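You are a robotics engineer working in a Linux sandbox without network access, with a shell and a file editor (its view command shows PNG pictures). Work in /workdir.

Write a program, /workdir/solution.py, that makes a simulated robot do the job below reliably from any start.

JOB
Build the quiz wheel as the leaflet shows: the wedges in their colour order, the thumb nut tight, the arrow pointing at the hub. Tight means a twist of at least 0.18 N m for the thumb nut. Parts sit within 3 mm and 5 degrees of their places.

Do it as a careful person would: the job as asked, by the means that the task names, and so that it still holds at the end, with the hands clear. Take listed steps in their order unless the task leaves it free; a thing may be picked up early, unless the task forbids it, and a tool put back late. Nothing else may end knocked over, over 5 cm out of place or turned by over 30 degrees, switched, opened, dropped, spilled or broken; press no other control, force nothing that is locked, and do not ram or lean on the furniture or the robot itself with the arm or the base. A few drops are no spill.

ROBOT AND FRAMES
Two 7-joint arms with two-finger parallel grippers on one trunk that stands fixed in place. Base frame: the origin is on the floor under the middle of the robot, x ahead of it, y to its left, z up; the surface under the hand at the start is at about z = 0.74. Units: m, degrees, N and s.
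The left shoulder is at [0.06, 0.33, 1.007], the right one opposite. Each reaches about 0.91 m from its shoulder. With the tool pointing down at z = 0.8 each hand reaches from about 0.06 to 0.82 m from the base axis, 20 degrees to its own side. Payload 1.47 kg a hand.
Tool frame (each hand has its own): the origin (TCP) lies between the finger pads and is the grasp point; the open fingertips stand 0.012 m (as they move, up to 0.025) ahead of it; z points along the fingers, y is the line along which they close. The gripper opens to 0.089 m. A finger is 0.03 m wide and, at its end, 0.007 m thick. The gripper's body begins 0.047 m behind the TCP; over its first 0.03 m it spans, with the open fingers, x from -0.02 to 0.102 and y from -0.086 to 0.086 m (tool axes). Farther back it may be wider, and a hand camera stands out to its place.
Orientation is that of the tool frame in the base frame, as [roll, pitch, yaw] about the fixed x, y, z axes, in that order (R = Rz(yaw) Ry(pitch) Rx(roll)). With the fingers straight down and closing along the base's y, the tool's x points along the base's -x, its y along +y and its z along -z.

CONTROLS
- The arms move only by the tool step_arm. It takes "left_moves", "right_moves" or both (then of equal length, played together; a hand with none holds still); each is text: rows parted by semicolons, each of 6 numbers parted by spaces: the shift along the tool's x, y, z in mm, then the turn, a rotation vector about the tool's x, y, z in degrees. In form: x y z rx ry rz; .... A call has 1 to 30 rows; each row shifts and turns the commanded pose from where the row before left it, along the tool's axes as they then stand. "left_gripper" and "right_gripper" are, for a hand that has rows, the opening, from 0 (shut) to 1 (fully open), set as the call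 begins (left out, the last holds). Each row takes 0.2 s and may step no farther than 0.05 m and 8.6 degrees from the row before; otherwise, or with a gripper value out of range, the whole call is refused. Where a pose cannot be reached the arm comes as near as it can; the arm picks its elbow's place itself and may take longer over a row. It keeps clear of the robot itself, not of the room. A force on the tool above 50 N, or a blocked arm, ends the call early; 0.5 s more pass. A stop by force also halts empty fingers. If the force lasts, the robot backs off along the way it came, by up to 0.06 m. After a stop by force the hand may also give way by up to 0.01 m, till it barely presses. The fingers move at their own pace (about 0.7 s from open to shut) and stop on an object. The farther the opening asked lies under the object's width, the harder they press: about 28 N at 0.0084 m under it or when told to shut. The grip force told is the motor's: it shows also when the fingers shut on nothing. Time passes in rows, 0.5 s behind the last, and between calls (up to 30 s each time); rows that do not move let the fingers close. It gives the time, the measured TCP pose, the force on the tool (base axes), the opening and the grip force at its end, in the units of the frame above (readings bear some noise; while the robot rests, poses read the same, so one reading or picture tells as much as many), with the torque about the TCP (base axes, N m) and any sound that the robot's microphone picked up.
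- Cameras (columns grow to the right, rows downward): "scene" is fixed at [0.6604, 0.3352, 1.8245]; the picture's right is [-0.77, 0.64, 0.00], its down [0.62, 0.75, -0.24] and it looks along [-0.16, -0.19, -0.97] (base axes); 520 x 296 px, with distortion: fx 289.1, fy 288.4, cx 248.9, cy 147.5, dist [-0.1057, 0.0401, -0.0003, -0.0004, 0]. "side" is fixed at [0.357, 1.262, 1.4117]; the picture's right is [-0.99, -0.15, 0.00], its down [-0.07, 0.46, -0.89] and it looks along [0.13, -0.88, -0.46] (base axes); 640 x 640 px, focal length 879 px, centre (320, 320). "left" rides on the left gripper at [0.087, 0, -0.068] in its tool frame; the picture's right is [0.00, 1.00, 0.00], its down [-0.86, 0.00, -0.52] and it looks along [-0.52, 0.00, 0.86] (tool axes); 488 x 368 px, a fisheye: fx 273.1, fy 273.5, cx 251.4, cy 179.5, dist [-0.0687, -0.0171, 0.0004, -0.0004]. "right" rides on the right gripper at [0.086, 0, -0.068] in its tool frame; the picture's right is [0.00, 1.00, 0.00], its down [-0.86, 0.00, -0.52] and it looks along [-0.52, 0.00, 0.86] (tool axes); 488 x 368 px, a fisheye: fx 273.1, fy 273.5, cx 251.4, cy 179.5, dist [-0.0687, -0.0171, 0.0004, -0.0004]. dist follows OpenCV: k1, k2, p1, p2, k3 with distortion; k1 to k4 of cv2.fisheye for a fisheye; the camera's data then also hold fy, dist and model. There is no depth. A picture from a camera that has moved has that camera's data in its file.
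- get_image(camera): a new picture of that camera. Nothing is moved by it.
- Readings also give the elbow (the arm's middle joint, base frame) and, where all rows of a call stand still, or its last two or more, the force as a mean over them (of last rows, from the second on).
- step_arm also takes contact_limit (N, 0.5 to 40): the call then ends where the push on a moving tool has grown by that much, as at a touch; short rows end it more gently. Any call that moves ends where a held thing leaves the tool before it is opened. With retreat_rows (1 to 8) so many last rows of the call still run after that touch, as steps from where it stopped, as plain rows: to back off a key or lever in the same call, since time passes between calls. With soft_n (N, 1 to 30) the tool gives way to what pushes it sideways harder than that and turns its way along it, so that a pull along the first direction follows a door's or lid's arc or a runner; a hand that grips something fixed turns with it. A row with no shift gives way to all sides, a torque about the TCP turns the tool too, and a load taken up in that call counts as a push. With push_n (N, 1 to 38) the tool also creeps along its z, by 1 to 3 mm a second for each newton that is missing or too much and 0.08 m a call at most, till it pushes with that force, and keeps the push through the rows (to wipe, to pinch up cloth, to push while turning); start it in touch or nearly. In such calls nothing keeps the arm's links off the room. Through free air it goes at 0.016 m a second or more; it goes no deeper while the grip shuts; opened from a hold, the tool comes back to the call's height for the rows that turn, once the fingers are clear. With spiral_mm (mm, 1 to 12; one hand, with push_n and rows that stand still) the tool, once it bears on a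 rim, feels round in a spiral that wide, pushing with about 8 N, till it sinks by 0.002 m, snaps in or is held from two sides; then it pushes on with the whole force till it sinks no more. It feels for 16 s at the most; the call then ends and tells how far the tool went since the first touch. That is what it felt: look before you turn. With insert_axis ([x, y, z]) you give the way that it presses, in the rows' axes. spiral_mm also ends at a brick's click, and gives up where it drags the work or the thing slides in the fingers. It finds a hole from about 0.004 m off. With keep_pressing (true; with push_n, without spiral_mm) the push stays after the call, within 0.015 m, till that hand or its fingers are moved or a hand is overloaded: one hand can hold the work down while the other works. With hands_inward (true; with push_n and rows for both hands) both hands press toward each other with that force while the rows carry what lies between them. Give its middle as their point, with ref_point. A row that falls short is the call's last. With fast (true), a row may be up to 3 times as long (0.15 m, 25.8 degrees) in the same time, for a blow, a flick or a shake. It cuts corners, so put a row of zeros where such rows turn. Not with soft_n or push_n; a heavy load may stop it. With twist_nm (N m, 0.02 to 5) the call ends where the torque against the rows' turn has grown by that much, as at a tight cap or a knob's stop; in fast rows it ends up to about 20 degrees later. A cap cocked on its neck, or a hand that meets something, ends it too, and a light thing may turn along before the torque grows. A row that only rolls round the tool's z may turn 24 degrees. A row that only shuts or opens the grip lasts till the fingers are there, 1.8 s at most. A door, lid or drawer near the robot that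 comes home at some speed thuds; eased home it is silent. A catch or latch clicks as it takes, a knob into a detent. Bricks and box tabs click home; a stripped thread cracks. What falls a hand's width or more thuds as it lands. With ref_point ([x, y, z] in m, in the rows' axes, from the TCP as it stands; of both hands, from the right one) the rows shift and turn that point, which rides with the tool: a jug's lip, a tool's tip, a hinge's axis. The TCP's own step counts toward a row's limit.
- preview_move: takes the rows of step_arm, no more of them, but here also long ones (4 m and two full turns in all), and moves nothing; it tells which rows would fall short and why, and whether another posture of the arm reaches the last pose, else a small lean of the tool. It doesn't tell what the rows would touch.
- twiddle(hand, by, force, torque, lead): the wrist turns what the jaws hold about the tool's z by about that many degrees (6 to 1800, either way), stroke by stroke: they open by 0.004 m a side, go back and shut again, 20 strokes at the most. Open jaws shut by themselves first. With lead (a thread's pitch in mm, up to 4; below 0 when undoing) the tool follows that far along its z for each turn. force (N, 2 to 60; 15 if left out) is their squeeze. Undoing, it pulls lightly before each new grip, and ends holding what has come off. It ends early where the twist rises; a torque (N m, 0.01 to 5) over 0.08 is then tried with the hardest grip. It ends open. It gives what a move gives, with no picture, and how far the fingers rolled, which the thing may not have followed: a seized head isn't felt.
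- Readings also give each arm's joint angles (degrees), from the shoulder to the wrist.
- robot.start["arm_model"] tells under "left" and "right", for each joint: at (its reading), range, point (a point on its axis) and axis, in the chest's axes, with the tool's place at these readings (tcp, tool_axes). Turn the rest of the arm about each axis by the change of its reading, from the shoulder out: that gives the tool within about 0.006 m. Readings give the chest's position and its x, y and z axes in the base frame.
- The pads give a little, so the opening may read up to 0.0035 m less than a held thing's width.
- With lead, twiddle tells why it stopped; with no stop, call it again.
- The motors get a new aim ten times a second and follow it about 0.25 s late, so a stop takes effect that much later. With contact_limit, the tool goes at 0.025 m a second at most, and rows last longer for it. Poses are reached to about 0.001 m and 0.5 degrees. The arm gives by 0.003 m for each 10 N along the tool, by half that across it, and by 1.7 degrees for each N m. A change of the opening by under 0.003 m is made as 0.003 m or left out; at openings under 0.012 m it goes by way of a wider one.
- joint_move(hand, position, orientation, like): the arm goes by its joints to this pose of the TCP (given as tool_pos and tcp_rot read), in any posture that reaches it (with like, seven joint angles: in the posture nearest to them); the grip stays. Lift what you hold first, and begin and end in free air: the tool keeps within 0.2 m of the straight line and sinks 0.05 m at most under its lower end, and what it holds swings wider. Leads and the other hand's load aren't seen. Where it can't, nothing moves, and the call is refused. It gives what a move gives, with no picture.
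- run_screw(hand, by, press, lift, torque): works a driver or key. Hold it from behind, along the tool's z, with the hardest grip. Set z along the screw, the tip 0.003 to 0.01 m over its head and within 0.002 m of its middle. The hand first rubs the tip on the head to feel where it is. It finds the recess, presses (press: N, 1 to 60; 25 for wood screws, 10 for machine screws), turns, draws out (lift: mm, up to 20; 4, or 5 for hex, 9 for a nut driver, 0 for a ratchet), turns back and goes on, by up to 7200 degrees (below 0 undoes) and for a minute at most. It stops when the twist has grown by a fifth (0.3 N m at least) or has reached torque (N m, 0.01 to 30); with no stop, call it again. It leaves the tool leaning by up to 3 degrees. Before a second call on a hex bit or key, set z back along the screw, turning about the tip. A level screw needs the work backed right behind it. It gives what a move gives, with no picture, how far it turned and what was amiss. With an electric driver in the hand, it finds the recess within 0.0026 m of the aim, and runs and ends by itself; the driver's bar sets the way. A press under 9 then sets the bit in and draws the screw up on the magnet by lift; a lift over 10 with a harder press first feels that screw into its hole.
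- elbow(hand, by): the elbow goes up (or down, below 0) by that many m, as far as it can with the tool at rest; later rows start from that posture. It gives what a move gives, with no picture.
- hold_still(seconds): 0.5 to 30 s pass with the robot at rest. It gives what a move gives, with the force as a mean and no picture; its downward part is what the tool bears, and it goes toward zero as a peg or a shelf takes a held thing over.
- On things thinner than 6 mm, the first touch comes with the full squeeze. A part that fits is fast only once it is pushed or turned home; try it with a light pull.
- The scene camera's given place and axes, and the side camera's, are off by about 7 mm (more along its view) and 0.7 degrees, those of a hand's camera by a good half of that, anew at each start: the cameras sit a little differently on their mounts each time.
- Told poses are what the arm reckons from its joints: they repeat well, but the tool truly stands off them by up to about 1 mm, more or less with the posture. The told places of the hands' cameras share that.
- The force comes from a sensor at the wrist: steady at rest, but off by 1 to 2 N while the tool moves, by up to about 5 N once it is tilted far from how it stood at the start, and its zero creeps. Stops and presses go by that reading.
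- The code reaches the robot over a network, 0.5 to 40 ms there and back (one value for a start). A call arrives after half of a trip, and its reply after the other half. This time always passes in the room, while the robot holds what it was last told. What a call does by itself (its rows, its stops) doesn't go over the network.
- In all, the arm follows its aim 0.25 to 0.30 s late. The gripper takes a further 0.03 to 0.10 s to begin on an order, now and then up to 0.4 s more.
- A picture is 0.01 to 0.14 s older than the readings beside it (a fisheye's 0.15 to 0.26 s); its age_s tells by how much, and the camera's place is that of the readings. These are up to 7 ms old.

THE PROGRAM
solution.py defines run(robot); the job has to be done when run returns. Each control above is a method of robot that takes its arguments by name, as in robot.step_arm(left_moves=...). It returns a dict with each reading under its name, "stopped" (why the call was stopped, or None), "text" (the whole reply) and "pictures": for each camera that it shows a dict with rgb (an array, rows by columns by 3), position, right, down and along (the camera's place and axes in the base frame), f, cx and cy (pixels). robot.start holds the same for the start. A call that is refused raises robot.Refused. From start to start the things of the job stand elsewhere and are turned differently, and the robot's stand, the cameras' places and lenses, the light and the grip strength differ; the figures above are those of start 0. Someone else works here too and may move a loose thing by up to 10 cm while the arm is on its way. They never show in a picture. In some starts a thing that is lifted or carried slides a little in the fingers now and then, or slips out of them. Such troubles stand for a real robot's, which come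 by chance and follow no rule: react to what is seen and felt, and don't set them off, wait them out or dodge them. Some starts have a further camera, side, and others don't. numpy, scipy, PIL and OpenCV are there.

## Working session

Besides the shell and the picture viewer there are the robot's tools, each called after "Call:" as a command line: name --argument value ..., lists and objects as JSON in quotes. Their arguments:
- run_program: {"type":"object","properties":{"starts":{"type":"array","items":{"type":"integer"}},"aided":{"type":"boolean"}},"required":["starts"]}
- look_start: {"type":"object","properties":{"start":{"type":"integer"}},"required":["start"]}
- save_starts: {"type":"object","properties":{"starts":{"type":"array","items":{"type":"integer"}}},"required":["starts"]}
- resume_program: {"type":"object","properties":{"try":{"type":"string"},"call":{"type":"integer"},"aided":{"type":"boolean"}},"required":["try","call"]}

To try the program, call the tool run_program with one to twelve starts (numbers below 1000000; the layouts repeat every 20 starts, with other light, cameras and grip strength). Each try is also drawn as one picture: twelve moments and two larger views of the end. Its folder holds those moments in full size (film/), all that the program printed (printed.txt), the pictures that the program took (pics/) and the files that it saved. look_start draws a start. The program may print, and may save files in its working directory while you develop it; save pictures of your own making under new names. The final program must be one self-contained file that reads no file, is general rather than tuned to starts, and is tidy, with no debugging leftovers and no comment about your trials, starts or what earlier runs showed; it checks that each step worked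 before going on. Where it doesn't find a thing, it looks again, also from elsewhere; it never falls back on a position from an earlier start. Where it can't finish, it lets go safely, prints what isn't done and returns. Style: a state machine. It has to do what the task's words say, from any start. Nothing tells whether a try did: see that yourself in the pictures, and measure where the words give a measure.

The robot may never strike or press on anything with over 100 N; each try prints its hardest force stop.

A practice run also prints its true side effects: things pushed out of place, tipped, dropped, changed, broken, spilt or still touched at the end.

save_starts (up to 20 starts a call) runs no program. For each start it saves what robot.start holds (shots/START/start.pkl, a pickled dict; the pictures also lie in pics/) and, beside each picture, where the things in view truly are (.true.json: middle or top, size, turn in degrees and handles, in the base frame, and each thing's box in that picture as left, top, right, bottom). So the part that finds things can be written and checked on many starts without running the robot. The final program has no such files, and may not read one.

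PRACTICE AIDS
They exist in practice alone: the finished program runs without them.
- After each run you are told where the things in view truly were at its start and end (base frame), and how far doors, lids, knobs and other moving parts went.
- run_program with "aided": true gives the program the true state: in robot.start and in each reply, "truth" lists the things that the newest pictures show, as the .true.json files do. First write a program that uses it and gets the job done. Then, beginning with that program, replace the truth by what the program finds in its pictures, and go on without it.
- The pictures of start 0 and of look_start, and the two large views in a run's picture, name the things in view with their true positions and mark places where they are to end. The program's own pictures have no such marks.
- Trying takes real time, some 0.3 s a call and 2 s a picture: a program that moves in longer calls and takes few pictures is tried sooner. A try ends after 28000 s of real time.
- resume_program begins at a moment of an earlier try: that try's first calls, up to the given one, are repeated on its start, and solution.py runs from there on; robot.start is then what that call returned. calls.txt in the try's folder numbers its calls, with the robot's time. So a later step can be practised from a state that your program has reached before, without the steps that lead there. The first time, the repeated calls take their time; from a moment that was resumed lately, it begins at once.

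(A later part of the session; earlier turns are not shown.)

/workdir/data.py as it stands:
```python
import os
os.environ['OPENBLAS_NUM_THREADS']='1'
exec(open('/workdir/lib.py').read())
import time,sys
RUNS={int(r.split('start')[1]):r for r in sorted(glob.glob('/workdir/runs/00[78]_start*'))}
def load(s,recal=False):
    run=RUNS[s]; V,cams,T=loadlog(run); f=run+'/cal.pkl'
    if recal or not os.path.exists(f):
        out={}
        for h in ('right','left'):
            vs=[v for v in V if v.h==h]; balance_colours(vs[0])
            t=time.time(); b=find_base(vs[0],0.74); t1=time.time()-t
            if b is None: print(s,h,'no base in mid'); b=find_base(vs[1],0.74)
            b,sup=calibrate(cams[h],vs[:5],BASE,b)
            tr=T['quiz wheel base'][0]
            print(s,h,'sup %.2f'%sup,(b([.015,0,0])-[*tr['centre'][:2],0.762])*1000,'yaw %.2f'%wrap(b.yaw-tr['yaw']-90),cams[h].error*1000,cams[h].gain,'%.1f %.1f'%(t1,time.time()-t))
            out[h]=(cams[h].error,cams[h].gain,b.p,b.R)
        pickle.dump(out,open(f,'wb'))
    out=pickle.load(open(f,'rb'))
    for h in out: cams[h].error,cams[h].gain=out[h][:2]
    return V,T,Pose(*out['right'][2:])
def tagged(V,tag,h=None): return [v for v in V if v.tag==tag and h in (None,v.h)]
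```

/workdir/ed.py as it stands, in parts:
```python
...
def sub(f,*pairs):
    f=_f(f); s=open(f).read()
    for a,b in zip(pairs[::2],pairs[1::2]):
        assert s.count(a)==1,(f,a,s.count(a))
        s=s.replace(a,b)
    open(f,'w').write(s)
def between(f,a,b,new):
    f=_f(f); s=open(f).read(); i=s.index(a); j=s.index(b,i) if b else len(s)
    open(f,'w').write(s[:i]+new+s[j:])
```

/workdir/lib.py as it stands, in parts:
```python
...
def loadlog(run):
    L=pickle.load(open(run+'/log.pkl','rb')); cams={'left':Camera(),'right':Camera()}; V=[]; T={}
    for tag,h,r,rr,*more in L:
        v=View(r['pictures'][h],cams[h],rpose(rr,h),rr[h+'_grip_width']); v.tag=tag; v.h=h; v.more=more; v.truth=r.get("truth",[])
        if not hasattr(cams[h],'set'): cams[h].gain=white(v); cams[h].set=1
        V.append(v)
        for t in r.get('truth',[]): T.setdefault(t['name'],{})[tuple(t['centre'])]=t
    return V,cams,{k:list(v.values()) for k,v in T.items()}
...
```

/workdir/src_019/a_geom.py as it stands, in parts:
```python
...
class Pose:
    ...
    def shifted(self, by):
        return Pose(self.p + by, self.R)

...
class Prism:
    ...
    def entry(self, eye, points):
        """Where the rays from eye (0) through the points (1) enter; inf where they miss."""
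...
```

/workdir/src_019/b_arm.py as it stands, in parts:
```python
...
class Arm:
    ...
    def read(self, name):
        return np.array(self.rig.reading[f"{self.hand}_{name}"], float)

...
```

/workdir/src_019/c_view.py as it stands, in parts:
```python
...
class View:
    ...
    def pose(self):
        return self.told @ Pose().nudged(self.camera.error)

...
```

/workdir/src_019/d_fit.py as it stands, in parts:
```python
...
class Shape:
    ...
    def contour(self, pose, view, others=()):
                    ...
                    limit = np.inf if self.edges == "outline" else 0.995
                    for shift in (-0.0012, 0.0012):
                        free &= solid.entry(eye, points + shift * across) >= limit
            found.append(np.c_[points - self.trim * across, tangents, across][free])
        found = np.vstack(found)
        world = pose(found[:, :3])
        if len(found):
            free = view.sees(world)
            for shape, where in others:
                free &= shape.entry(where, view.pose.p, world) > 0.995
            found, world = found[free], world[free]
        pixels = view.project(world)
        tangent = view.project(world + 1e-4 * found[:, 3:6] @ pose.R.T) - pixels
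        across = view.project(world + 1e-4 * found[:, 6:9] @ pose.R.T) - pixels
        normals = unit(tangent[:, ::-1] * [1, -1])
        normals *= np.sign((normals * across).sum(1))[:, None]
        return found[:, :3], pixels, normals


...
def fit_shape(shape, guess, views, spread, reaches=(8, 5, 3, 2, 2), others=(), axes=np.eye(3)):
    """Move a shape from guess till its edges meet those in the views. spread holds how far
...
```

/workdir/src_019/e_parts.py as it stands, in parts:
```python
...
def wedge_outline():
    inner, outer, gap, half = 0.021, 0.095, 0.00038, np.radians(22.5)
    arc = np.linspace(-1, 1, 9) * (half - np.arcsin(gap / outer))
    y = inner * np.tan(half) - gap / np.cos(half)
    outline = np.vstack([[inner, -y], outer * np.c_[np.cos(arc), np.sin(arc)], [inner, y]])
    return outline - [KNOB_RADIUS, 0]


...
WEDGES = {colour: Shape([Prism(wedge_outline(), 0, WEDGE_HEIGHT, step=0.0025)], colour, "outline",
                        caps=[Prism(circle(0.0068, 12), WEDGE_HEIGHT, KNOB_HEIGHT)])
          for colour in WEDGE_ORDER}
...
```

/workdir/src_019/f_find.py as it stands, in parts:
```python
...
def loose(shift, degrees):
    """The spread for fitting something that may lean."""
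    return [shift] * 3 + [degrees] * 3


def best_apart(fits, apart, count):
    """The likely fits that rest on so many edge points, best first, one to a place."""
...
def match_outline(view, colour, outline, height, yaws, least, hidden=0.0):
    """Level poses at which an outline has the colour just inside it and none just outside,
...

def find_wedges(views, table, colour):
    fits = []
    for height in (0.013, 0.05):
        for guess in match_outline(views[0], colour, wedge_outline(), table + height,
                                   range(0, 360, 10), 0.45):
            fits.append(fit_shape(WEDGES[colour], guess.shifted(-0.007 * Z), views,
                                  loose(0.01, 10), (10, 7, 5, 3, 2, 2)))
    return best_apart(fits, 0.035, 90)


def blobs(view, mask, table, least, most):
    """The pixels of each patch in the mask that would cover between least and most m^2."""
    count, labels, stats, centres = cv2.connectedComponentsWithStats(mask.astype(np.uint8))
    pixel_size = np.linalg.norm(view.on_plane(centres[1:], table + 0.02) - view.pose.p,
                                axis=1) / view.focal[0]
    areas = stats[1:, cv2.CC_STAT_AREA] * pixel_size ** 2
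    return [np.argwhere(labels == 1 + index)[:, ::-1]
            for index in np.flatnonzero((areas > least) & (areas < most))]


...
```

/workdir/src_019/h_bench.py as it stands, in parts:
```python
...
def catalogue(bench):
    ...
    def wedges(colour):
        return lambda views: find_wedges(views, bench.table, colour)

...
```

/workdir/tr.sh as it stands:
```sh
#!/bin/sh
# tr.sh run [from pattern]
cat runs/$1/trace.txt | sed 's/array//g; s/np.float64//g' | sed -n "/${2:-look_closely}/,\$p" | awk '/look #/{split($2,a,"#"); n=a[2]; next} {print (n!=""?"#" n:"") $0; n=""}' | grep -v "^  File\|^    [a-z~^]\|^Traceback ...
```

```bash
cd /workdir && cat src/j_job.py; cat dev_hook.py dev_run.py
```

```text
# ---------------------------------------------------------------- the job

class State(enum.Enum):
    SURVEY = "find the base and the parts"
    COLLAR = "put the collar on the axle"
    DISH = "put the dish on the axle"
    WEDGES = "lay the wedges in their colour order"
    DISC = "put the hub disc on"
    NUT = "start the thumb nut on its thread"
    TIGHTEN = "tighten the thumb nut"
    ARROW = "stand the arrow in its socket"
    CHECK = "check the finished wheel"
    DONE = "done"


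TRIES = 9                       # for each step
MOST_STEPS = 80                 # tries included
THREAD_PITCH = 1.25             # mm
REGRIP_COST = 12
TIGHT = 0.28                    # N m
NUT_SEAT = SHOULDER_HEIGHT + DISC_HEIGHT
ARROW_PLACE = Pose([SOCKET_DISTANCE, 0, -SOCKET_DEPTH], turn(Z, 180))


def on_axle(height):
    """The places of a round part on the axle, at every turn."""
    return [Pose(height * Z, turn(Z, yaw)) for yaw in range(0, 360, 20)]


class Job(Worker):
    """The leaflet's steps. Each does its work, checks it and gives the next state."""

    def survey(self):
        bench = self.bench
        bench.bases.clear()
        for arm in (self.left, self.right):
            arm.swing_to(self.rest_pose(arm))
        for arm in (self.right, self.left):
            self.rest(self.other(arm))
            self.learn_base(arm)
            if arm is self.right:
                bench.middle = bench.bases[arm](np.r_[BASE_OUTLINE.mean(0), -BASE_HEIGHT])
            self.overlook(self.search_spots(arm.side)[0],
                          [part for part in self.parts.values() if part.is_wedge == (arm is self.left)])
            if bench.board:
                bench.middle[:2] = np.clip(bench.middle[:2], bench.board.p[:2] + [-0.04, 0.26],
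                                           bench.board.p[:2] + [0.03, 0.32])
        return State.COLLAR

    def height_on_axle(self, arm, height, force):
        """How far above that height the topmost part on the axle stands, felt on both sides of the axle."""
        self.look_at_base(arm)
        return self.feel_top(arm, self.bench.bases[arm](height * Z), 0.019, force)

    def mount(self, name, seat, height, rim):
        """Slide a part down the axle, then press on it and feel that it is at its height.
        One that leaves the fingers right over the axle may well have fallen into place."""
        bench, part = self.bench, self.parts[name]
        arm = self.fetch_for(part, on_axle(seat))
        try:
            self.thread_on(arm, on_axle(seat), rim)
            self.let_go(arm)
        except Setback:
            if self.held[arm] or flat_distance(arm.tool.p, bench.bases[arm].p) > 0.015:
                raise
        bench.built[part] = Pose(seat * Z)
        if abs(self.height_on_axle(arm, seat + height, 8)) > 0.003:
            del bench.built[part]
            bench.fallen[part] = bench.bases[arm](-BASE_HEIGHT * Z)
            raise Setback(f"the {name} is not seated")

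    def collar(self):
        self.mount("collar", 0, COLLAR_HEIGHT, SHOULDER_HEIGHT)
        return State.DISH

    def dish(self):
        self.mount("dish", COLLAR_HEIGHT, HUB_HEIGHT, SHOULDER_HEIGHT)
        return State.WEDGES

    def slide_in(self, arm, slot):
        """A wedge goes in nose first over the dish's rim, up to the hub, then level and down."""
        def tool(out, up, dip):
            return self.tool_for(arm, slot @ Pose([out, 0, up], turn(Y, -dip)))

        arm.settle(tool(0.007, 0.016, 5))
        off = arm.aim.p - tool(0.007, 0.016, 5).p
        arm.feel(tool(0.007, 0.0075, 5).shifted(off), tool(-0.003, 0.0075, 5).shifted(off), step=0.0007)
        off = (arm.aim.p - tool(0, 0.0075, 5).p) * [1, 1, 0]
        arm.feel(tool(0, 0.002, 0).shifted(off), tool(0, -0.003, 0).shifted(off), step=0.0012)
        self.check_hold(arm)
        if self.held_place(arm).p[2] > slot.p[2] + 0.0035:
            raise Setback(f"the {self.held[arm].part.name} does not go into the dish")
        arm.go(arm.aim.shifted(0.0022 * Z))
        self.let_go(arm, 0.035)

    def wedges(self):
        """Lay the next wedge, and see that it lies flat in its place."""
        bench = self.bench
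        number = next((k for k in range(len(WEDGE_ORDER)) if k not in bench.wheel), None)
        if number is None:
            return State.DISC
        part, slot = self.parts[f"{WEDGE_ORDER[number]} wedge"], bench.slot(number)
        arm = self.fetch_for(part, [slot])
        self.hover(arm, slot, 0.02)
        self.slide_in(arm, slot)
        bench.wheel[number] = slot
        views = [arm.look(), self.look_at_base(arm)]
        if number not in bench.wheel:
            raise Setback(f"the {part.name} is not in its place")
        place = bench.wheel.pop(number)
        flat = bench.bases[arm] @ place
        fit = fit_shape(part.shape.using("top"), flat, views, [0.002, 0.002, 0.002, 4, 4, 3],
                        (5, 3, 2, 2), bench.assembly(arm))
        if (part.shape.corners(fit.pose) - part.shape.corners(flat))[:, 2].max() > 0.0048:
            bench.loose[part].insert(0, fit.pose)
            raise Setback(f"the {part.name} does not lie flat in the dish")
        bench.wheel[number] = place
        return State.WEDGES

    def disc(self):
        self.mount("disc", SHOULDER_HEIGHT, DISC_HEIGHT, STUD_HEIGHT)
        return State.NUT

    def roll_nut(self, arm, degrees, rows, **options):
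        """Turn the hand about the axle, the way that tightens."""
        axis = arm.tool.inverse()(self.bench.bases[arm](STUD_HEIGHT * Z))
        stopped = arm.step([f"0 0 0 0 0 {degrees / rows:.3f}"] * rows,
                           ref_point=(axis * [1, 1, 0]).tolist(), **options)
        arm.resync()
        return stopped

    def nut(self):
        """Set the nut on the stud and turn it under a light push, till a light pull finds it caught."""
        part = self.parts["nut"]
        arm = self.fetch_for(part, on_axle(STUD_HEIGHT))
        place = self.aim_at(arm, on_axle(STUD_HEIGHT), STUD_HEIGHT)
        for shift in (0, 0.0015, -0.0015):
            arm.settle(self.tool_for(arm, place, 0.004) @ Pose(shift * X))
            arm.feel(arm.aim.shifted(-0.01 * Z), force=3, step=0.001)
            arm.press_down(4)
            self.roll_nut(arm, 120, 15, push_n=4)
            self.check_hold(arm)
            arm.go(arm.aim.shifted(0.0012 * Z))
            if arm.feel(arm.aim.shifted(0.005 * Z), force=3.5, step=0.001):
                self.let_go(arm)
                self.bench.built[part] = Pose((STUD_HEIGHT - 0.002) * Z)
                return State.TIGHTEN
        raise Setback("the nut does not catch the thread")

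    def tighten(self):
        """Run the nut down, try its twist with the hardest grip, and feel that it is at its height."""
        part, arm = self.parts["nut"], self.arm_at_base()
        rise = self.height_on_axle(arm, NUT_SEAT + NUT_HEIGHT, 3)
        if rise < -0.004:
            del self.bench.built[part]
            return State.NUT
        spot, grip = self.bench.bases[arm](NUT_SEAT * Z + rise * Z), part.grips[0]
        tool = Pose(spot + (0.007 + finger_tip(grip.width)) * Z, hand_axes(arm.bearing(spot)))
        arm.go(arm.aim.shifted(0.006 * Z))
        arm.set_opening(grip.opening)
        arm.settle(tool.shifted(0.016 * Z))
        arm.feel(arm.aim.shifted(-0.016 * Z))
        for _ in range(3):
            if self.rig.call("twiddle", hand=arm.hand, by=1440, lead=THREAD_PITCH, torque=TIGHT):
                break
        arm.resync()
        arm.set_opening(0)
        tight = "torque" in self.roll_nut(arm, 20, 8, twist_nm=TIGHT - 0.02)
        arm.set_opening(grip.opening)
        arm.go(arm.aim.shifted(0.02 * Z))
        if not tight:
            raise Setback("the nut is not tight yet")
        if self.height_on_axle(arm, NUT_SEAT + NUT_HEIGHT, 3) > 0.003:
            raise Setback("the nut is tight before it is down on the hub disc")
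        self.bench.built[part] = Pose(NUT_SEAT * Z)
        return State.ARROW

    def arrow(self):
        """The arrow goes in held by its head; one that lies is taken by its post and passed."""
        part = self.parts["arrow"]
        heads = {arm: {grip: self.placing(arm, grip, grip.in_hand, [ARROW_PLACE])[1]
                       for grip in part.grips if grip.kind == "head"} for arm in self.held}
        seconds = {self.other(arm): sorted(((grip.cost + cost, grip) for grip, cost in costs.items()),
                                           key=lambda pair: pair[0])[:4] for arm, costs in heads.items()}

        def sequel(arm, grip, in_hand=None):
            if grip.kind == "post":
                return min(self.passing(arm, grip, in_hand or grip.in_hand, seconds[arm])[1], REGRIP_COST)
            return min(heads[arm].get(grip, np.inf), REGRIP_COST)

        arm = self.fetch(part, sequel)
        if sequel(arm, self.held[arm].grip, self.held[arm].pose) == REGRIP_COST:
            self.set_down(arm)
            raise Setback("the arrow had to be moved before it can be gripped well")
        if self.held[arm].grip.kind == "post":
            arm = self.pass_over(arm, seconds[arm])
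        self.plug_in(arm, ARROW_PLACE)
        arm.press_down(15)
        self.check_hold(arm)
        self.let_go(arm)
        self.bench.built[part] = ARROW_PLACE
        return State.CHECK

    def check(self):
        """Look the finished wheel over, and go back to a step whose part is out of place."""
        part, arm = self.parts["arrow"], self.arm_at_base()
        self.look_at_base(arm)
        if len(self.bench.wheel) < len(WEDGE_ORDER):
            return State.WEDGES
        place = self.bench.bases[arm] @ ARROW_PLACE
        views = self.look_twice(arm, place(HEAD_BOTTOM * Z), NEAR, 50 * arm.side)
        others = [thing for thing in self.bench.assembly(arm) if thing[0] is not ARROW]
        fit = fit_shape(ARROW, place, views, loose(0.003, 4), others=others)
        astray = np.linalg.norm(fit.pose(HEAD_BOTTOM * Z) - place(HEAD_BOTTOM * Z))
        if fit.support < 0.6 or astray > 0.0045 or place.gap(fit.pose)[1] > 6:
            del self.bench.built[part]
            self.bench.loose[part].insert(0, fit.pose)
            return State.ARROW
        return State.DONE

    def recover(self, setbacks):
        """Get the hands up and look at the base afresh. A part that keeps failing is laid down
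        for a new grip."""
        for arm in self.held:
            arm.resync()
            arm.go(self.raised(arm, arm.aim))
        for arm, held in self.held.items():
            if held and setbacks % 3 == 0:
                self.set_down(arm)
        if len(self.bench.bases) == 2:
            arm = self.right if self.held[self.left] else self.left
            self.rest(self.other(arm))
            self.look_at_base(arm)

    def withdraw(self):
        """Lay down what the hands still hold, and take them clear of the work."""
        for arm in self.held:
            try:
                arm.resync()
                if self.held[arm]:
                    self.set_down(arm)
                self.rest(arm)
            except Setback as setback:
                print(f"The {arm.hand} hand could not withdraw: {setback}.")

    def work(self, state=State.SURVEY):
        setbacks = 0
        for _ in range(MOST_STEPS):
            if state is State.DONE or setbacks == TRIES:
                break
            try:
                if setbacks:
                    self.recover(setbacks)
                state, setbacks = getattr(self, state.name.lower())(), 0
            except (Setback, ValueError) as setback:
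                setbacks += 1
                print(f"Setback while trying to {state.value}: {setback}.")
        self.withdraw()
        undone = list(State)[list(State).index(state):-1]
        print("Not done: " + "; ".join(step.value for step in undone) if undone else "The wheel is built.")


def run(robot):
    Job(robot).work()


import pickle as _pk, time as _time, traceback as _tb
np.set_printoptions(precision=2,suppress=True,linewidth=200)
_VERB=0; _LOG=[]; _TAG=['']; _TXT=[]; _N=[0]
def _say(*a): _TXT.append(' '.join(str(x) for x in a))
def _mm(p): return np.round(np.array(p)*1000,1)
def _ps(p): return '%s yaw %.1f tilt %.1f'%(_mm(p.p),p.yaw,p.tilt) if p is not None else None
def _dev_look(self):
    self.rig.call("hold_still", seconds=0.5)
    r=self.rig.robot.get_image(camera=self.hand); _N[0]+=1
    _LOG.append((_TAG[0],self.hand,r,{k:v for k,v in self.rig.reading.items() if k not in('text','truth')},self.camera.error.copy(),self.camera.gain.copy()))
    v=View(r["pictures"][self.hand], self.camera, self.tool, self.width); v.index=len(_LOG)-1
    _say('   look #%d'%v.index,self.hand)
    return v
Arm.look=_dev_look
_call=Rig.call
def _dev_call(self,control,**a):
    s=_call(self,control,**a); _N[0]+=1; r=self.reading
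    special=s or control not in('step_arm','hold_still') or any(k in a for k in('push_n','twist_nm')) or a.get('contact_limit',6)!=6
    if special:
        h=a.get('hand') or ('left' if 'left_moves' in a else 'right')
        _say('   call',_N[0],control,h,{k:v for k,v in a.items() if not k.endswith('moves') and k not in('insert_axis','like','position','orientation','hand')},'->',s.replace('the force on the tool changed by as much as was asked','touch').split('; the commanded')[0].replace('stopped in ','').replace(' hand)',')'),_mm(r[h+'_tool_pos']),'F',r[h+'_force'],'T',r[h+'_ft_torque'],'w',r[h+'_grip_width'],'t',r['time_s'])
        extra=[l for l in r['text'].split('\n') if l and not l.startswith(('left_','right_','left joints','right joints','chest','time_s','truth','stopped'))]
        if extra and (control=='twiddle' or 'push_n' in a or s): _say('      text:',' / '.join(extra)[:400])
    return s
Rig.call=_dev_call
_fit=fit_shape
_SH0={id(BASE):'base',id(COLLAR):'collar',id(DISC):'disc',id(NUT):'nut',id(DISH):'dish',id(ARROW):'arrow',**{id(v):k for k,v in WEDGES.items()}}
_FITS=[]
_SH={id(s.prisms):_SH0[id(s)] for s in (BASE,COLLAR,DISC,NUT,DISH,ARROW,*WEDGES.values())}
def _nm(s): return _SH.get(id(s.prisms)) if isinstance(s,Shape) else 'group%d'%len(s.members)
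def fit_shape(shape,guess,views,*a,**k):
    f=_fit(shape,guess,views,*a,**k)
    import sys as _s
    who=_s._getframe(1).f_code.co_name
    if not who.startswith(('find_','<','track')):
        d=guess.inverse()@f.pose
        if who=='fit_built': who=_s._getframe(2).f_code.co_name
        if who not in('follow_wheel','review') or f.support<0.75: _say('   fit',who,_nm(shape),'sup %.2f n%d'%(f.support,f.count),'moved',_mm(f.pose.p-guess.p),np.degrees(spin_of(f.pose.R@guess.R.T)).round(1))
        for m,p in shape.members: _FITS.append((who,_SH.get(id(m.prisms)),[v.index for v in views],(guess@p).p,(guess@p).R,(f.pose@p).p,(f.pose@p).R,m.edges))
    return f
_track=track
def track(shape,guesses,view,*a,**k):
    import sys as _s
    f=_track(shape,guesses,view,*a,**k); who=_s._getframe(1).f_code.co_name; guess=guesses[0]
    _say('   fit',who,_nm(shape) if who!='measure_held' else _SH[id(shape.members[0][0].prisms)],'sup %.2f n%d'%(f.support,f.count),'moved',_mm(f.pose.p-guess.p),np.degrees(spin_of(f.pose.R@guess.R.T)).round(1))
    for m,p in shape.members: _FITS.append((who,_SH.get(id(m.prisms)),[view.index],(guess@p).p,(guess@p).R,(f.pose@p).p,(f.pose@p).R,m.edges))
    return f
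_follow=Arm.follow
def _dev_follow(self,poses,*a,**k):
    s=_follow(self,poses,*a,**k)
    if s==FELL_SHORT:
        r=self.rig.reading; _say('   SHORT call',_N[0],self.hand,len(poses),'from',_ps(poses[0]),'goal',_ps(poses[-1]),'at',_ps(self.tool),'joints',r[self.hand+'_joint angles'],'F',r[self.hand+'_force'],' / '.join(l for l in r['text'].split('\n') if l and not l.startswith(('left_','right_','left joints','right joints','chest','time_s','truth','stopped')))[:300])
    return s
Arm.follow=_dev_follow
_cal=calibrate
def calibrate(camera,*a):
    r=_cal(camera,*a); _say('   calibrate sup %.2f'%r[1],_mm(camera.error)); return r
def _wrap(cls,name,show=None):
    f=getattr(cls,name)
    def g(self,*a,**k):
        t=_time.process_time(); _TAG[0]=name
        try: r=f(self,*a,**k)
        except Setback as e: _say(' ',name,'SETBACK',e); raise
        if name!='follow_wheel' or self.bench.wheel: _say(' ',name,'call',_N[0],'cpu %.1f'%(_time.process_time()-t),show(self,r,*a) if show else '')
        return r
    setattr(cls,name,g)
_wrap(Observer,'learn_base',lambda s,r,a:(a.hand,_ps(s.bench.bases[a])))
_wrap(Observer,'overlook',lambda s,r,spot,parts,*a:(_mm(spot).round(),_ps(s.bench.board),{p.name:[_mm(x.p).round() for x in s.bench.loose[p]] for p in parts}))
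_wrap(Observer,'look_closely',lambda s,r,p,*a:(p.name,r and _ps(r[1])))
_wrap(Worker,'plan_grip',lambda s,g,a,p,pose,q:(g.kind,'cost %.1f lean %.0f roll %.0f open %.0f'%(g.cost,180-(pose@g.tool).tilt,a.roll(pose@g.tool),g.opening*1000)))
_wrap(Worker,'take',lambda s,r,a,p,pose,g,*x:(p.name,a.width,_mm(s.held[a].pose.p-g.in_hand.p)))
def _hp(s,r,a,v):
    h=s.held[a]; n=h.grip.in_hand; _FITS.append(('held',_SH[id(h.part.shape.prisms)],[v.index],(a.tool@n).p,(a.tool@n).R,(a.tool@h.pose).p,(a.tool@h.pose).R,'all'))
    return _mm(h.pose.p-n.p),np.degrees(spin_of(h.pose.R@n.R.T)).round(1),a.width
_wrap(Worker,'measure_held',_hp)
_wrap(Observer,'follow_wheel',lambda s,r,*a:{k:'%.1f/%.1f'%(wrap(heading(p(0.02*X))-45*(k+1)),wrap(p.yaw-heading(p.p))) for k,p in sorted(s.bench.wheel.items())})
_wrap(Observer,'feel_top',lambda s,r,*a:_mm(r))
_lg=Worker.let_go
def _let_go(self,arm,*a):
    _say('  let_go',self.held[arm].part.name,_ps(self.held_place(arm)),'F',arm.read('force'),'call',_N[0]); _lg(self,arm,*a)
Worker.let_go=_let_go
_SNAP={}
def _pp(p): return None if p is None else (p.p.tolist(),p.R.tolist())
def _snap(j,state):
    b=j.bench
    _SNAP[_N[0]]=dict(state=state,table=float(b.table),middle=None if b.middle is None else b.middle.tolist(),board=_pp(b.board),bases={a.hand:_pp(p) for a,p in b.bases.items()},loose={k.name:[_pp(p) for p in v] for k,v in b.loose.items()},built=[(k.name,_pp(p)) for k,p in b.built.items()]+[(k,_pp(p)) for k,p in b.wheel.items()],
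      arms={a.hand:(a.camera.error.tolist(),a.camera.gain.tolist(),_pp(a.aim),h and (h.part.name,h.part.grips.index(h.grip),_pp(h.pose),_pp(h.origin))) for a,h in j.held.items()},start={k:v for k,v in _START[0].items() if k in('arm_model','chest position','chest axes')},n=_N[0])
_START=[None]
def _restore(robot,s):
    for k,v in s['start'].items(): robot.start[k]=v
    _START[0]=robot.start; j=Job(robot); b=j.bench; P=lambda q:q and Pose(*q); _N[0]=s['n']
    b.table=s['table']; b.middle=np.array(s['middle']); b.board=P(s['board']); b.bases={getattr(j,h):P(p) for h,p in s['bases'].items()}
    b.loose={j.parts[k]:[P(p) for p in v] for k,v in s['loose'].items()}; b.built={j.parts[k]:P(p) for k,p in s['built'] if k in('collar','dish','disc','nut','arrow')}; b.wheel={(k if isinstance(k,int) else i-2):P(p) for i,(k,p) in enumerate(s['built']) if k not in('collar','dish','disc','nut','arrow')}
    for h,(e,g,aim,held) in s['arms'].items():
        a=getattr(j,h); a.camera.error=np.array(e); a.camera.gain=np.array(g); a.aim=P(aim); a.samples=3
        if held:
            p=j.parts[held[0]]; j.held[a]=Held(p,p.grips[held[1]],P(held[3])); j.held[a].pose=P(held[2])
    return j
def _state(name):
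    f=getattr(Job,name.lower())
    def g(self):
        _snap(self,name); _say('STATE',name,'call',_N[0],'t',self.rig.reading['time_s'])
        try: return f(self)
        except Setback as e: _say('SETBACK',name,e); raise
    setattr(Job,name.lower(),g)
for _s in State:
    if _s is not State.DONE: _state(_s.name)
def _dump():
    _pk.dump(_LOG,open('log.pkl','wb')); _pk.dump(_FITS,open('fits.pkl','wb')); _pk.dump(_SNAP,open('snap.pkl','wb')); open('trace.txt','w').write('\n'.join(_TXT)+'\n')


def run(robot):
    _START[0]=robot.start
    try:
        Job(robot).work()
    except Exception as e:
        _say(_tb.format_exc()); print(repr(e))
    finally:
        _dump()
```

```bash
cd /workdir && cat lib.py | head -80; cat vf.py; cat ed.py; ls runs/019_start108; ./tr.sh 019_start108 "STATE WEDGES call 218" 170 | head -50
```

```text
import pickle, json, glob, os
for f in sorted(glob.glob('/workdir/src/[a-h]_*.py')): exec(compile(open(f).read(),f,'exec'))
np.set_printoptions(precision=2,suppress=True,linewidth=170)
def rpose(r,h): return Pose(r[h+'_tool_pos'],Rotation.from_euler('xyz',r[h+'_tcp_rot'],degrees=True).as_matrix())
def white(v):
    im=v.raw; mx=im.max(2); mn=im.min(2); m=(mx>90)&(mx<250)&(mn>0.75*mx)
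    return 1/np.median(im[m]/im[m].mean(1,keepdims=True),0)
def loadlog(run):
    L=pickle.load(open(run+'/log.pkl','rb')); cams={'left':Camera(),'right':Camera()}; V=[]; T={}
    for tag,h,r,rr,*more in L:
        v=View(r['pictures'][h],cams[h],rpose(rr,h),rr[h+'_grip_width']); v.tag=tag; v.h=h; v.more=more; v.truth=r.get("truth",[])
        if not hasattr(cams[h],'set'): cams[h].gain=white(v); cams[h].set=1
        V.append(v)
        for t in r.get('truth',[]): T.setdefault(t['name'],{})[tuple(t['centre'])]=t
    return V,cams,{k:list(v.values()) for k,v in T.items()}
def draw(v,things,z=2,box=None,reach=3,others=()):
    im=cv2.resize(v.raw[:,:,::-1].astype(np.uint8),None,fx=z,fy=z,interpolation=cv2.INTER_CUBIC); P=[]
    for shape,pose in things:
        pts,px,n=shape.contour(pose,v,list(others)+[t for t in things if t[1] is not pose and t[0].prisms is not shape.prisms])
        if not len(pts): continue
        o,w=find_edges(v,shape,px,n,reach); P.append(px)
        for a,b,c in zip(px,px+o[:,None]*n,w):
            f=lambda q:tuple(int(round(x)) for x in ((q+0.5)*z-0.5)*8)
            cv2.circle(im,f(a),6,(0,255,0) if c>0.5 else (0,0,255),-1,cv2.LINE_AA,3)
            if c>0.5: cv2.line(im,f(a),f(b),(255,0,255),1,cv2.LINE_AA,3)
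    if box:
        c=(np.vstack(P).min(0)+np.vstack(P).max(0))/2 if P else v.centre
        im=cv2.getRectSubPix(im,(box*z,box*z),tuple(float(round(x)) for x in c*z))
    return im
def sheet(ims,n,name='v/a.png'):
    ims=list(ims)
    while len(ims)%n: ims.append(ims[0]*0)
    cv2.imwrite(name,np.vstack([np.hstack(ims[i:i+n]) for i in range(0,len(ims),n)]))
def fitdims(make,d0,poses,views,spread,dsp,reaches=(8,5,3,3,2,2,2),bias=0.05):
    "joint fit of dims (mm) and poses; make(d,i)"
    from scipy.spatial import cKDTree
    nd=len(d0); n=len(poses); x=np.r_[np.zeros(6*n),np.array(d0)/1000,0]; prior=x.copy()
    sp=np.r_[list(np.r_[spread[:3],np.radians(spread[3:])])*n,np.ones(nd)*dsp/1000,bias]
    for reach in reaches:
        M=[];D=[]
        for i,g in enumerate(poses):
            sh=make(x[6*n:-1],i); ms=match_edges(sh,g.nudged(x[6*i:6*i+6]),views[i] if isinstance(views[0],list) else views,reach,())
            allp=lambda s:np.vstack([np.c_[p.points,p.faces+100*k] for k,p in enumerate(s.prisms)])
            A=allp(sh); tg=np.vstack([p.tangents for p in sh.prisms]); J=[]
            for e in np.eye(nd):
                B=allp(make(x[6*n:-1]+e*1e-5,i)); dd=B[cKDTree(B).query(A)[1],:3]-A[:,:3]; J.append((dd-tg*(dd*tg).sum(1)[:,None])/1e-5)
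            J=np.stack(J,2); tr=cKDTree(A[:,:3])
            M+=[(i,m,J[tr.query(m[1])[1]]) for m in ms]
        dc=x[6*n:-1].copy()
        res=lambda v:np.concatenate([((m[0].project(poses[i].nudged(v[6*i:6*i+6])(m[1]+J@(v[6*n:-1]-dc)))-m[2])*m[3]).sum(1)+v[-1] for i,m,J in M])
        w=np.concatenate([m[4] for i,m,J in M]); x=solve(res,w,x,prior,sp,reach/2)
    r=res(x); print('dims',x[6*n:-1]*1000,'bias',round(x[-1],2),'sup',(w*(abs(r)<1)).mean().round(2),'mad',np.median(abs(r)).round(2))
    return x[6*n:-1],[g.nudged(x[6*i:6*i+6]) for i,g in enumerate(poses)]
# vf.py run idx... : draw the fits made on these views
exec(open('data.py').read())
run='runs/'+sys.argv[1]; V,cams,T=loadlog(run); F=pickle.load(open(run+'/fits.pkl','rb'))
SH={'base':BASE,'collar':COLLAR,'disc':DISC,'nut':NUT,'dish':DISH,'arrow':ARROW,**WEDGES}
ims=[]
z=int(os.environ.get('Z',3)); box=int(os.environ.get('B',220))
for i in map(int,sys.argv[2:]):
    v=V[i]; v.camera.error,v.camera.gain=v.more
    th=[(SH[f[1]].using(f[7]),Pose(f[5],f[6])) for f in F if i in f[2] and f[1] in SH and f[0] not in('measure_held','follow_wheel') and (f[0]!='follow_base' or box>300)]
    if os.environ.get('RAW'):
        im=draw(v,[],z=z)
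    else: im=draw(v,th,z=z)
    c=v.project(v.tool([0,0,0.02])) if not os.environ.get('C') else v.centre
    ims.append(cv2.getRectSubPix(im,(min(box,488)*z,min(box,368)*z),(float(round(c[0]*z)),float(round(min(c[1],368-min(box,368)/2)*z)))))
sheet(ims,min(len(ims),int(os.environ.get('N',3))))
import os
def _f(f): return '/workdir/'+(f if '.' in f else 'src/%s.py'%f)
def sub(f,*pairs):
    f=_f(f); s=open(f).read()
    for a,b in zip(pairs[::2],pairs[1::2]):
        assert s.count(a)==1,(f,a,s.count(a))
        s=s.replace(a,b)
    open(f,'w').write(s)
def between(f,a,b,new):
    f=_f(f); s=open(f).read(); i=s.index(a); j=s.index(b,i) if b else len(s)
    open(f,'w').write(s[:i]+new+s[j:])
calls.txt
film
film.png
fits.pkl
log.pkl
pics
printed.txt
snap.pkl
solution.py
trace.txt
STATE WEDGES call 218 t 361.4
#42  overlook call 224 cpu 3.8 (([700., 241., 740.]), '[ 610.1 -242.3  752.4] yaw 0.1 tilt 0.0', {'yellow wedge': [([639., 241., 760.]), ([600., 238., 748.])]})
#46   fit look_closely yellow sup 0.65 n412 moved [0.2 0.1 0.8] [ 0.5  1.1 -0.1]
#48   fit look_closely yellow sup 0.66 n412 moved [-0.1 -0.1  0.7] [-0.   0.2  0.1]
#50   fit look_closely yellow sup 0.64 n412 moved [ 0.4 -0.6  3. ] [ 4.2  4.7 -0.2]
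  look_closely call 263 cpu 7.1 ('yellow wedge', None)
#58   fit look_closely yellow sup 0.77 n420 moved [-0.1 -0.1  0.3] [ 0.6  0.2 -0. ]
  look_closely call 303 cpu 7.9 ('yellow wedge', '[600.5 238.5 748.5] yaw -2.6 tilt 1.3')
  plan_grip call 303 cpu 1.1 ('round', 'cost 0.2 lean 1 roll -43 open 27')
#59   fit take yellow sup 0.56 n90 moved [ 1.5 -0.4 -0.1] [-0.4  0.5  0.3]
   call 309 step_arm left {'contact_limit': 4} -> row 12 (left): touch [602.  236.9 793. ] F [-0.4, -0.2, 0.3] T [0.04, -0.05, 0.01] w 0.0267 t 481.3
  take SETBACK something is in the fingers' way at the yellow wedge
SETBACK WEDGES something is in the fingers' way at the yellow wedge
#60   fit follow_base group2 sup 0.88 n263 moved [ 0.1 -0.1  0. ] [-0.  0.  0.]
  follow_wheel call 314 cpu 0.1 {0: '-1.6/1.2', 1: '-0.4/2.0'}
STATE WEDGES call 314 t 486.6
#66   fit look_closely yellow sup 0.66 n412 moved [0.1 0.1 1. ] [0.2 1.8 0.1]
#68   fit look_closely yellow sup 0.62 n412 moved [ 0.5 -0.8  3.4] [ 5.   5.1 -0.3]
  look_closely call 353 cpu 12.1 ('yellow wedge', None)
#70  overlook call 360 cpu 4.6 (([528., 357., 740.]), '[ 610.1 -242.3  752.4] yaw 0.1 tilt 0.0', {'yellow wedge': [([600., 239., 749.]), ([638., 242., 757.])]})
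#76   fit look_closely yellow sup 0.65 n412 moved [ 0.  -0.   0.1] [-0.2  0.2  0.1]
#78   fit look_closely yellow sup 0.62 n412 moved [ 0.3 -0.3  2.3] [ 2.8  3.5 -0.2]
  look_closely call 399 cpu 9.8 ('yellow wedge', None)
#82   fit look_closely yellow sup 0.62 n412 moved [0.2 0.2 0.7] [ 0.6  1.  -0.1]
#84   fit look_closely yellow sup 0.65 n404 moved [-0.3 -0.2 -0.3] [ 0.  -1.1  0.1]
#86   fit look_closely yellow sup 0.63 n412 moved [ 0.3 -0.5  2.7] [ 3.5  3.6 -0.1]
  look_closely call 439 cpu 12.5 ('yellow wedge', None)
#88  overlook call 446 cpu 5.2 (([488., 187., 740.]), '[ 610.1 -242.3  752.4] yaw 0.1 tilt 0.0', {'yellow wedge': [([600., 238., 747.]), ([641., 243., 755.])]})
#94   fit look_closely yellow sup 0.65 n412 moved [-0.   0.   0.2] [-0.1  0.7  0.1]
#96   fit look_closely yellow sup 0.62 n412 moved [ 0.7 -0.6  3.1] [ 5.   4.8 -0.3]
  look_closely call 485 cpu 9.9 ('yellow wedge', None)
#100   fit look_closely yellow sup 0.60 n412 moved [0.2 0.1 1.4] [ 0.6  1.8 -0.1]
#102   fit look_closely yellow sup 0.65 n404 moved [-0.2 -0.3 -0.2] [ 0.5 -0.5  0.1]
#104   fit look_closely yellow sup 0.63 n412 moved [ 0.2 -0.4  1.8] [ 2.5  1.9 -0.1]
  look_closely call 525 cpu 8.6 ('yellow wedge', None)
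#106  overlook call 532 cpu 3.8 (([468., 507., 740.]), '[ 610.1 -242.3  752.4] yaw 0.1 tilt 0.0', {'yellow wedge': [([600., 240., 750.]), ([634., 249., 758.])]})
#112   fit look_closely yellow sup 0.65 n412 moved [0.1 0.  0.5] [0.1 0.8 0.1]
#114   fit look_closely yellow sup 0.62 n412 moved [ 0.4 -0.7  3.1] [ 4.5  4.6 -0.3]
  look_closely call 571 cpu 9.4 ('yellow wedge', None)
#120   fit look_closely yellow sup 0.62 n412 moved [-0.  -0.1  0.8] [-0.3  0.7  0.1]
#122   fit look_closely yellow sup 0.62 n412 moved [ 0.3 -0.3  2.1] [ 3.1  3.3 -0.2]
  look_closely call 609 cpu 9.9 ('yellow wedge', None)
#124  overlook call 616 cpu 4.0 (([668., 487., 740.]), '[ 610.1 -242.3  752.4] yaw 0.1 tilt 0.0', {'yellow wedge': [([644., 246., 747.])]})
#128   fit look_closely yellow sup 0.63 n412 moved [0.2 0.1 0.8] [ 0.4  1.1 -0. ]
#130   fit look_closely yellow sup 0.65 n412 moved [-0.2 -0.3  0.8] [0.1 0.7 0.1]
#132   fit look_closely yellow sup 0.62 n412 moved [ 0.4 -0.4  2.6] [ 4.3  4.5 -0.3]
  look_closely call 655 cpu 10.2 ('yellow wedge', None)
#134  overlook call 662 cpu 3.7 (([668., 167., 740.]), '[ 610.1 -242.3  752.4] yaw 0.1 tilt 0.0', {'yellow wedge': [([601., 238., 748.]), ([640., 241., 759.])]})
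#140   fit look_closely yellow sup 0.66 n412 moved [0.1 0.  0.1] [-0.   0.4  0.1]
#142   fit look_closely yellow sup 0.63 n412 moved [ 0.3 -0.5  2.5] [ 3.8  3.7 -0.2]
```

```bash
cd /workdir && cat data.py | head -30; B=260 Z=2 N=3 C=1 RAW=1 python3 vf.py 019_start108 43 44 45 46 47 48
```

```text
import os
os.environ['OPENBLAS_NUM_THREADS']='1'
exec(open('/workdir/lib.py').read())
import time,sys
RUNS={int(r.split('start')[1]):r for r in sorted(glob.glob('/workdir/runs/00[78]_start*'))}
def load(s,recal=False):
    run=RUNS[s]; V,cams,T=loadlog(run); f=run+'/cal.pkl'
    if recal or not os.path.exists(f):
        out={}
        for h in ('right','left'):
            vs=[v for v in V if v.h==h]; balance_colours(vs[0])
            t=time.time(); b=find_base(vs[0],0.74); t1=time.time()-t
            if b is None: print(s,h,'no base in mid'); b=find_base(vs[1],0.74)
            b,sup=calibrate(cams[h],vs[:5],BASE,b)
            tr=T['quiz wheel base'][0]
            print(s,h,'sup %.2f'%sup,(b([.015,0,0])-[*tr['centre'][:2],0.762])*1000,'yaw %.2f'%wrap(b.yaw-tr['yaw']-90),cams[h].error*1000,cams[h].gain,'%.1f %.1f'%(t1,time.time()-t))
            out[h]=(cams[h].error,cams[h].gain,b.p,b.R)
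        pickle.dump(out,open(f,'wb'))
    out=pickle.load(open(f,'rb'))
    for h in out: cams[h].error,cams[h].gain=out[h][:2]
    return V,T,Pose(*out['right'][2:])
def tagged(V,tag,h=None): return [v for v in V if v.tag==tag and h in (None,v.h)]
```

View /workdir/v/a.png

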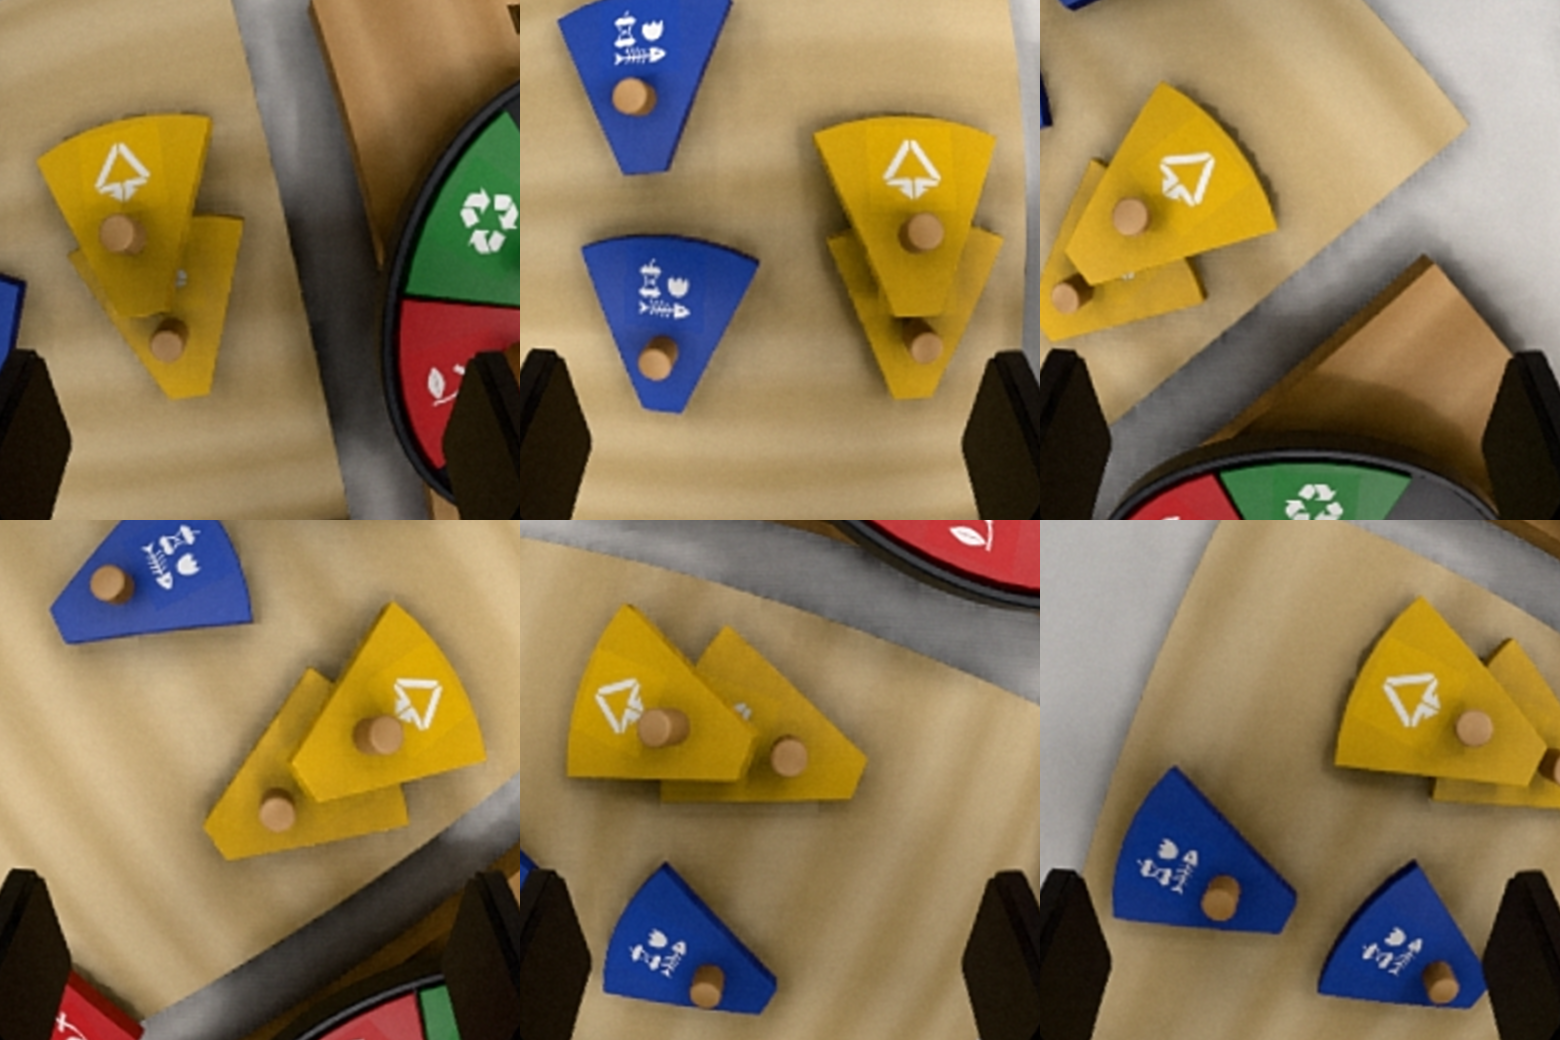

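```bash
cd /workdir && cat > e.py <<'EOF'
from ed import *
sub('d_fit','''            for shape, where in others:
                free &= shape.entry(where, view.pose.p, world) > 0.995
''','''            for shape, where in others:
                blends = self.edges == "outline" and shape.colour == self.colour
                free &= shape.entry(where, view.pose.p, world) >= (np.inf if blends else 0.995)
''')
between('f_find','def find_wedges','def blobs','''def find_wedges(views, table, shape):
    """Wedges of one colour, of which one may lie on another."""
    fits = [fit_shape(shape, guess.shifted(-0.007 * Z), views, loose(0.01, 10), (10, 7, 5, 3, 2, 2))
            for height in (0.013, 0.05)
            for guess in match_outline(views[0], shape.colour, wedge_outline(), table + height,
                                       range(0, 360, 10), 0.45)]
    fits = sorted(best_apart(fits, 0.02, 90), key=lambda fit: fit.pose.p[2])
    for k in range(1, len(fits)):
        below = [(shape, fit.pose) for fit in fits[:k]]
        fits[k] = fit_shape(shape, fits[k].pose, views, loose(0.005, 10), (5, 3, 2, 2), below)
    return best_apart(fits, 0.02, 90)


''')
sub('h_bench','find_wedges(views, bench.table, colour)','find_wedges(views, bench.table, WEDGES[colour])')
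EOF
python3 e.py; cat > t41.py <<'EOF'
exec(open('data.py').read())
V,cams,T=loadlog('runs/019_start108')
print([ (k,[t['centre'] for t in v]) for k,v in T.items() if 'yellow' in k])
for i in [41,43,45,47,49,51,53,55,57,69,87,105,123]:
    vs=V[i:i+2]; vs[0].camera.error,vs[0].camera.gain=vs[0].more
    print(i,[(np.round(f.pose.p*1000,1).tolist(),round(f.pose.yaw),round(f.pose.tilt,1),round(f.support,2),f.count) for f in find_wedges(vs,0.74,WEDGES['yellow'])])
EOF
python3 t41.py
```

```text
[('yellow wedge', [[0.707, 0.238, 0.761], [0.609, 0.238, 0.761], [0.708, 0.238, 0.761], [0.61, 0.238, 0.761], [0.651, 0.241, 0.77], [0.652, 0.241, 0.77], [0.653, 0.24, 0.769], [0.654, 0.24, 0.769], [0.655, 0.24, 0.769], [0.657, 0.239, 0.769]])]
41 [([638.7, 241.4, 759.6], -3, np.float64(16.2), np.float64(0.98), 124), ([600.2, 238.2, 747.5], -2, np.float64(1.0), np.float64(0.77), 210)]
43 [([638.8, 242.0, 757.1], -3, np.float64(13.3), np.float64(0.86), 131), ([600.5, 238.6, 747.4], -2, np.float64(0.3), np.float64(0.73), 210)]
45 [([638.8, 241.3, 758.5], -3, np.float64(13.8), np.float64(0.94), 126), ([600.3, 238.1, 747.8], -2, np.float64(2.6), np.float64(0.75), 203)]
47 [([639.5, 241.3, 760.7], -3, np.float64(18.2), np.float64(0.93), 127), ([600.7, 238.1, 747.5], -2, np.float64(1.0), np.float64(0.76), 202)]
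49 [([638.8, 242.0, 756.9], -4, np.float64(12.7), np.float64(0.87), 131), ([600.8, 238.5, 747.8], -2, np.float64(0.7), np.float64(0.7), 210)]
51 [([639.2, 241.6, 759.8], -3, np.float64(17.0), np.float64(0.95), 134), ([600.5, 238.5, 748.1], -3, np.float64(1.4), np.float64(0.75), 210)]
53 [([638.7, 241.7, 756.5], -3, np.float64(11.2), np.float64(0.72), 210)]
55 [([600.5, 238.0, 747.0], -2, np.float64(1.2), np.float64(0.77), 202)]
57 [([639.5, 241.7, 760.2], -3, np.float64(17.5), np.float64(0.95), 135), ([600.7, 238.6, 748.2], -3, np.float64(0.6), np.float64(0.73), 210)]
69 [([640.3, 240.7, 759.2], -2, np.float64(15.8), np.float64(0.92), 141), ([600.2, 239.3, 749.3], -2, np.float64(2.9), np.float64(0.77), 210)]
87 [([641.6, 241.9, 756.6], -5, np.float64(16.6), np.float64(0.88), 142), ([600.4, 238.2, 746.6], -2, np.float64(1.3), np.float64(0.8), 210)]
105 [([600.1, 239.7, 750.5], -2, np.float64(1.2), np.float64(0.81), 206)]
123 [([644.0, 246.3, 747.6], -3, np.float64(21.0), np.float64(0.61), 199)]
```

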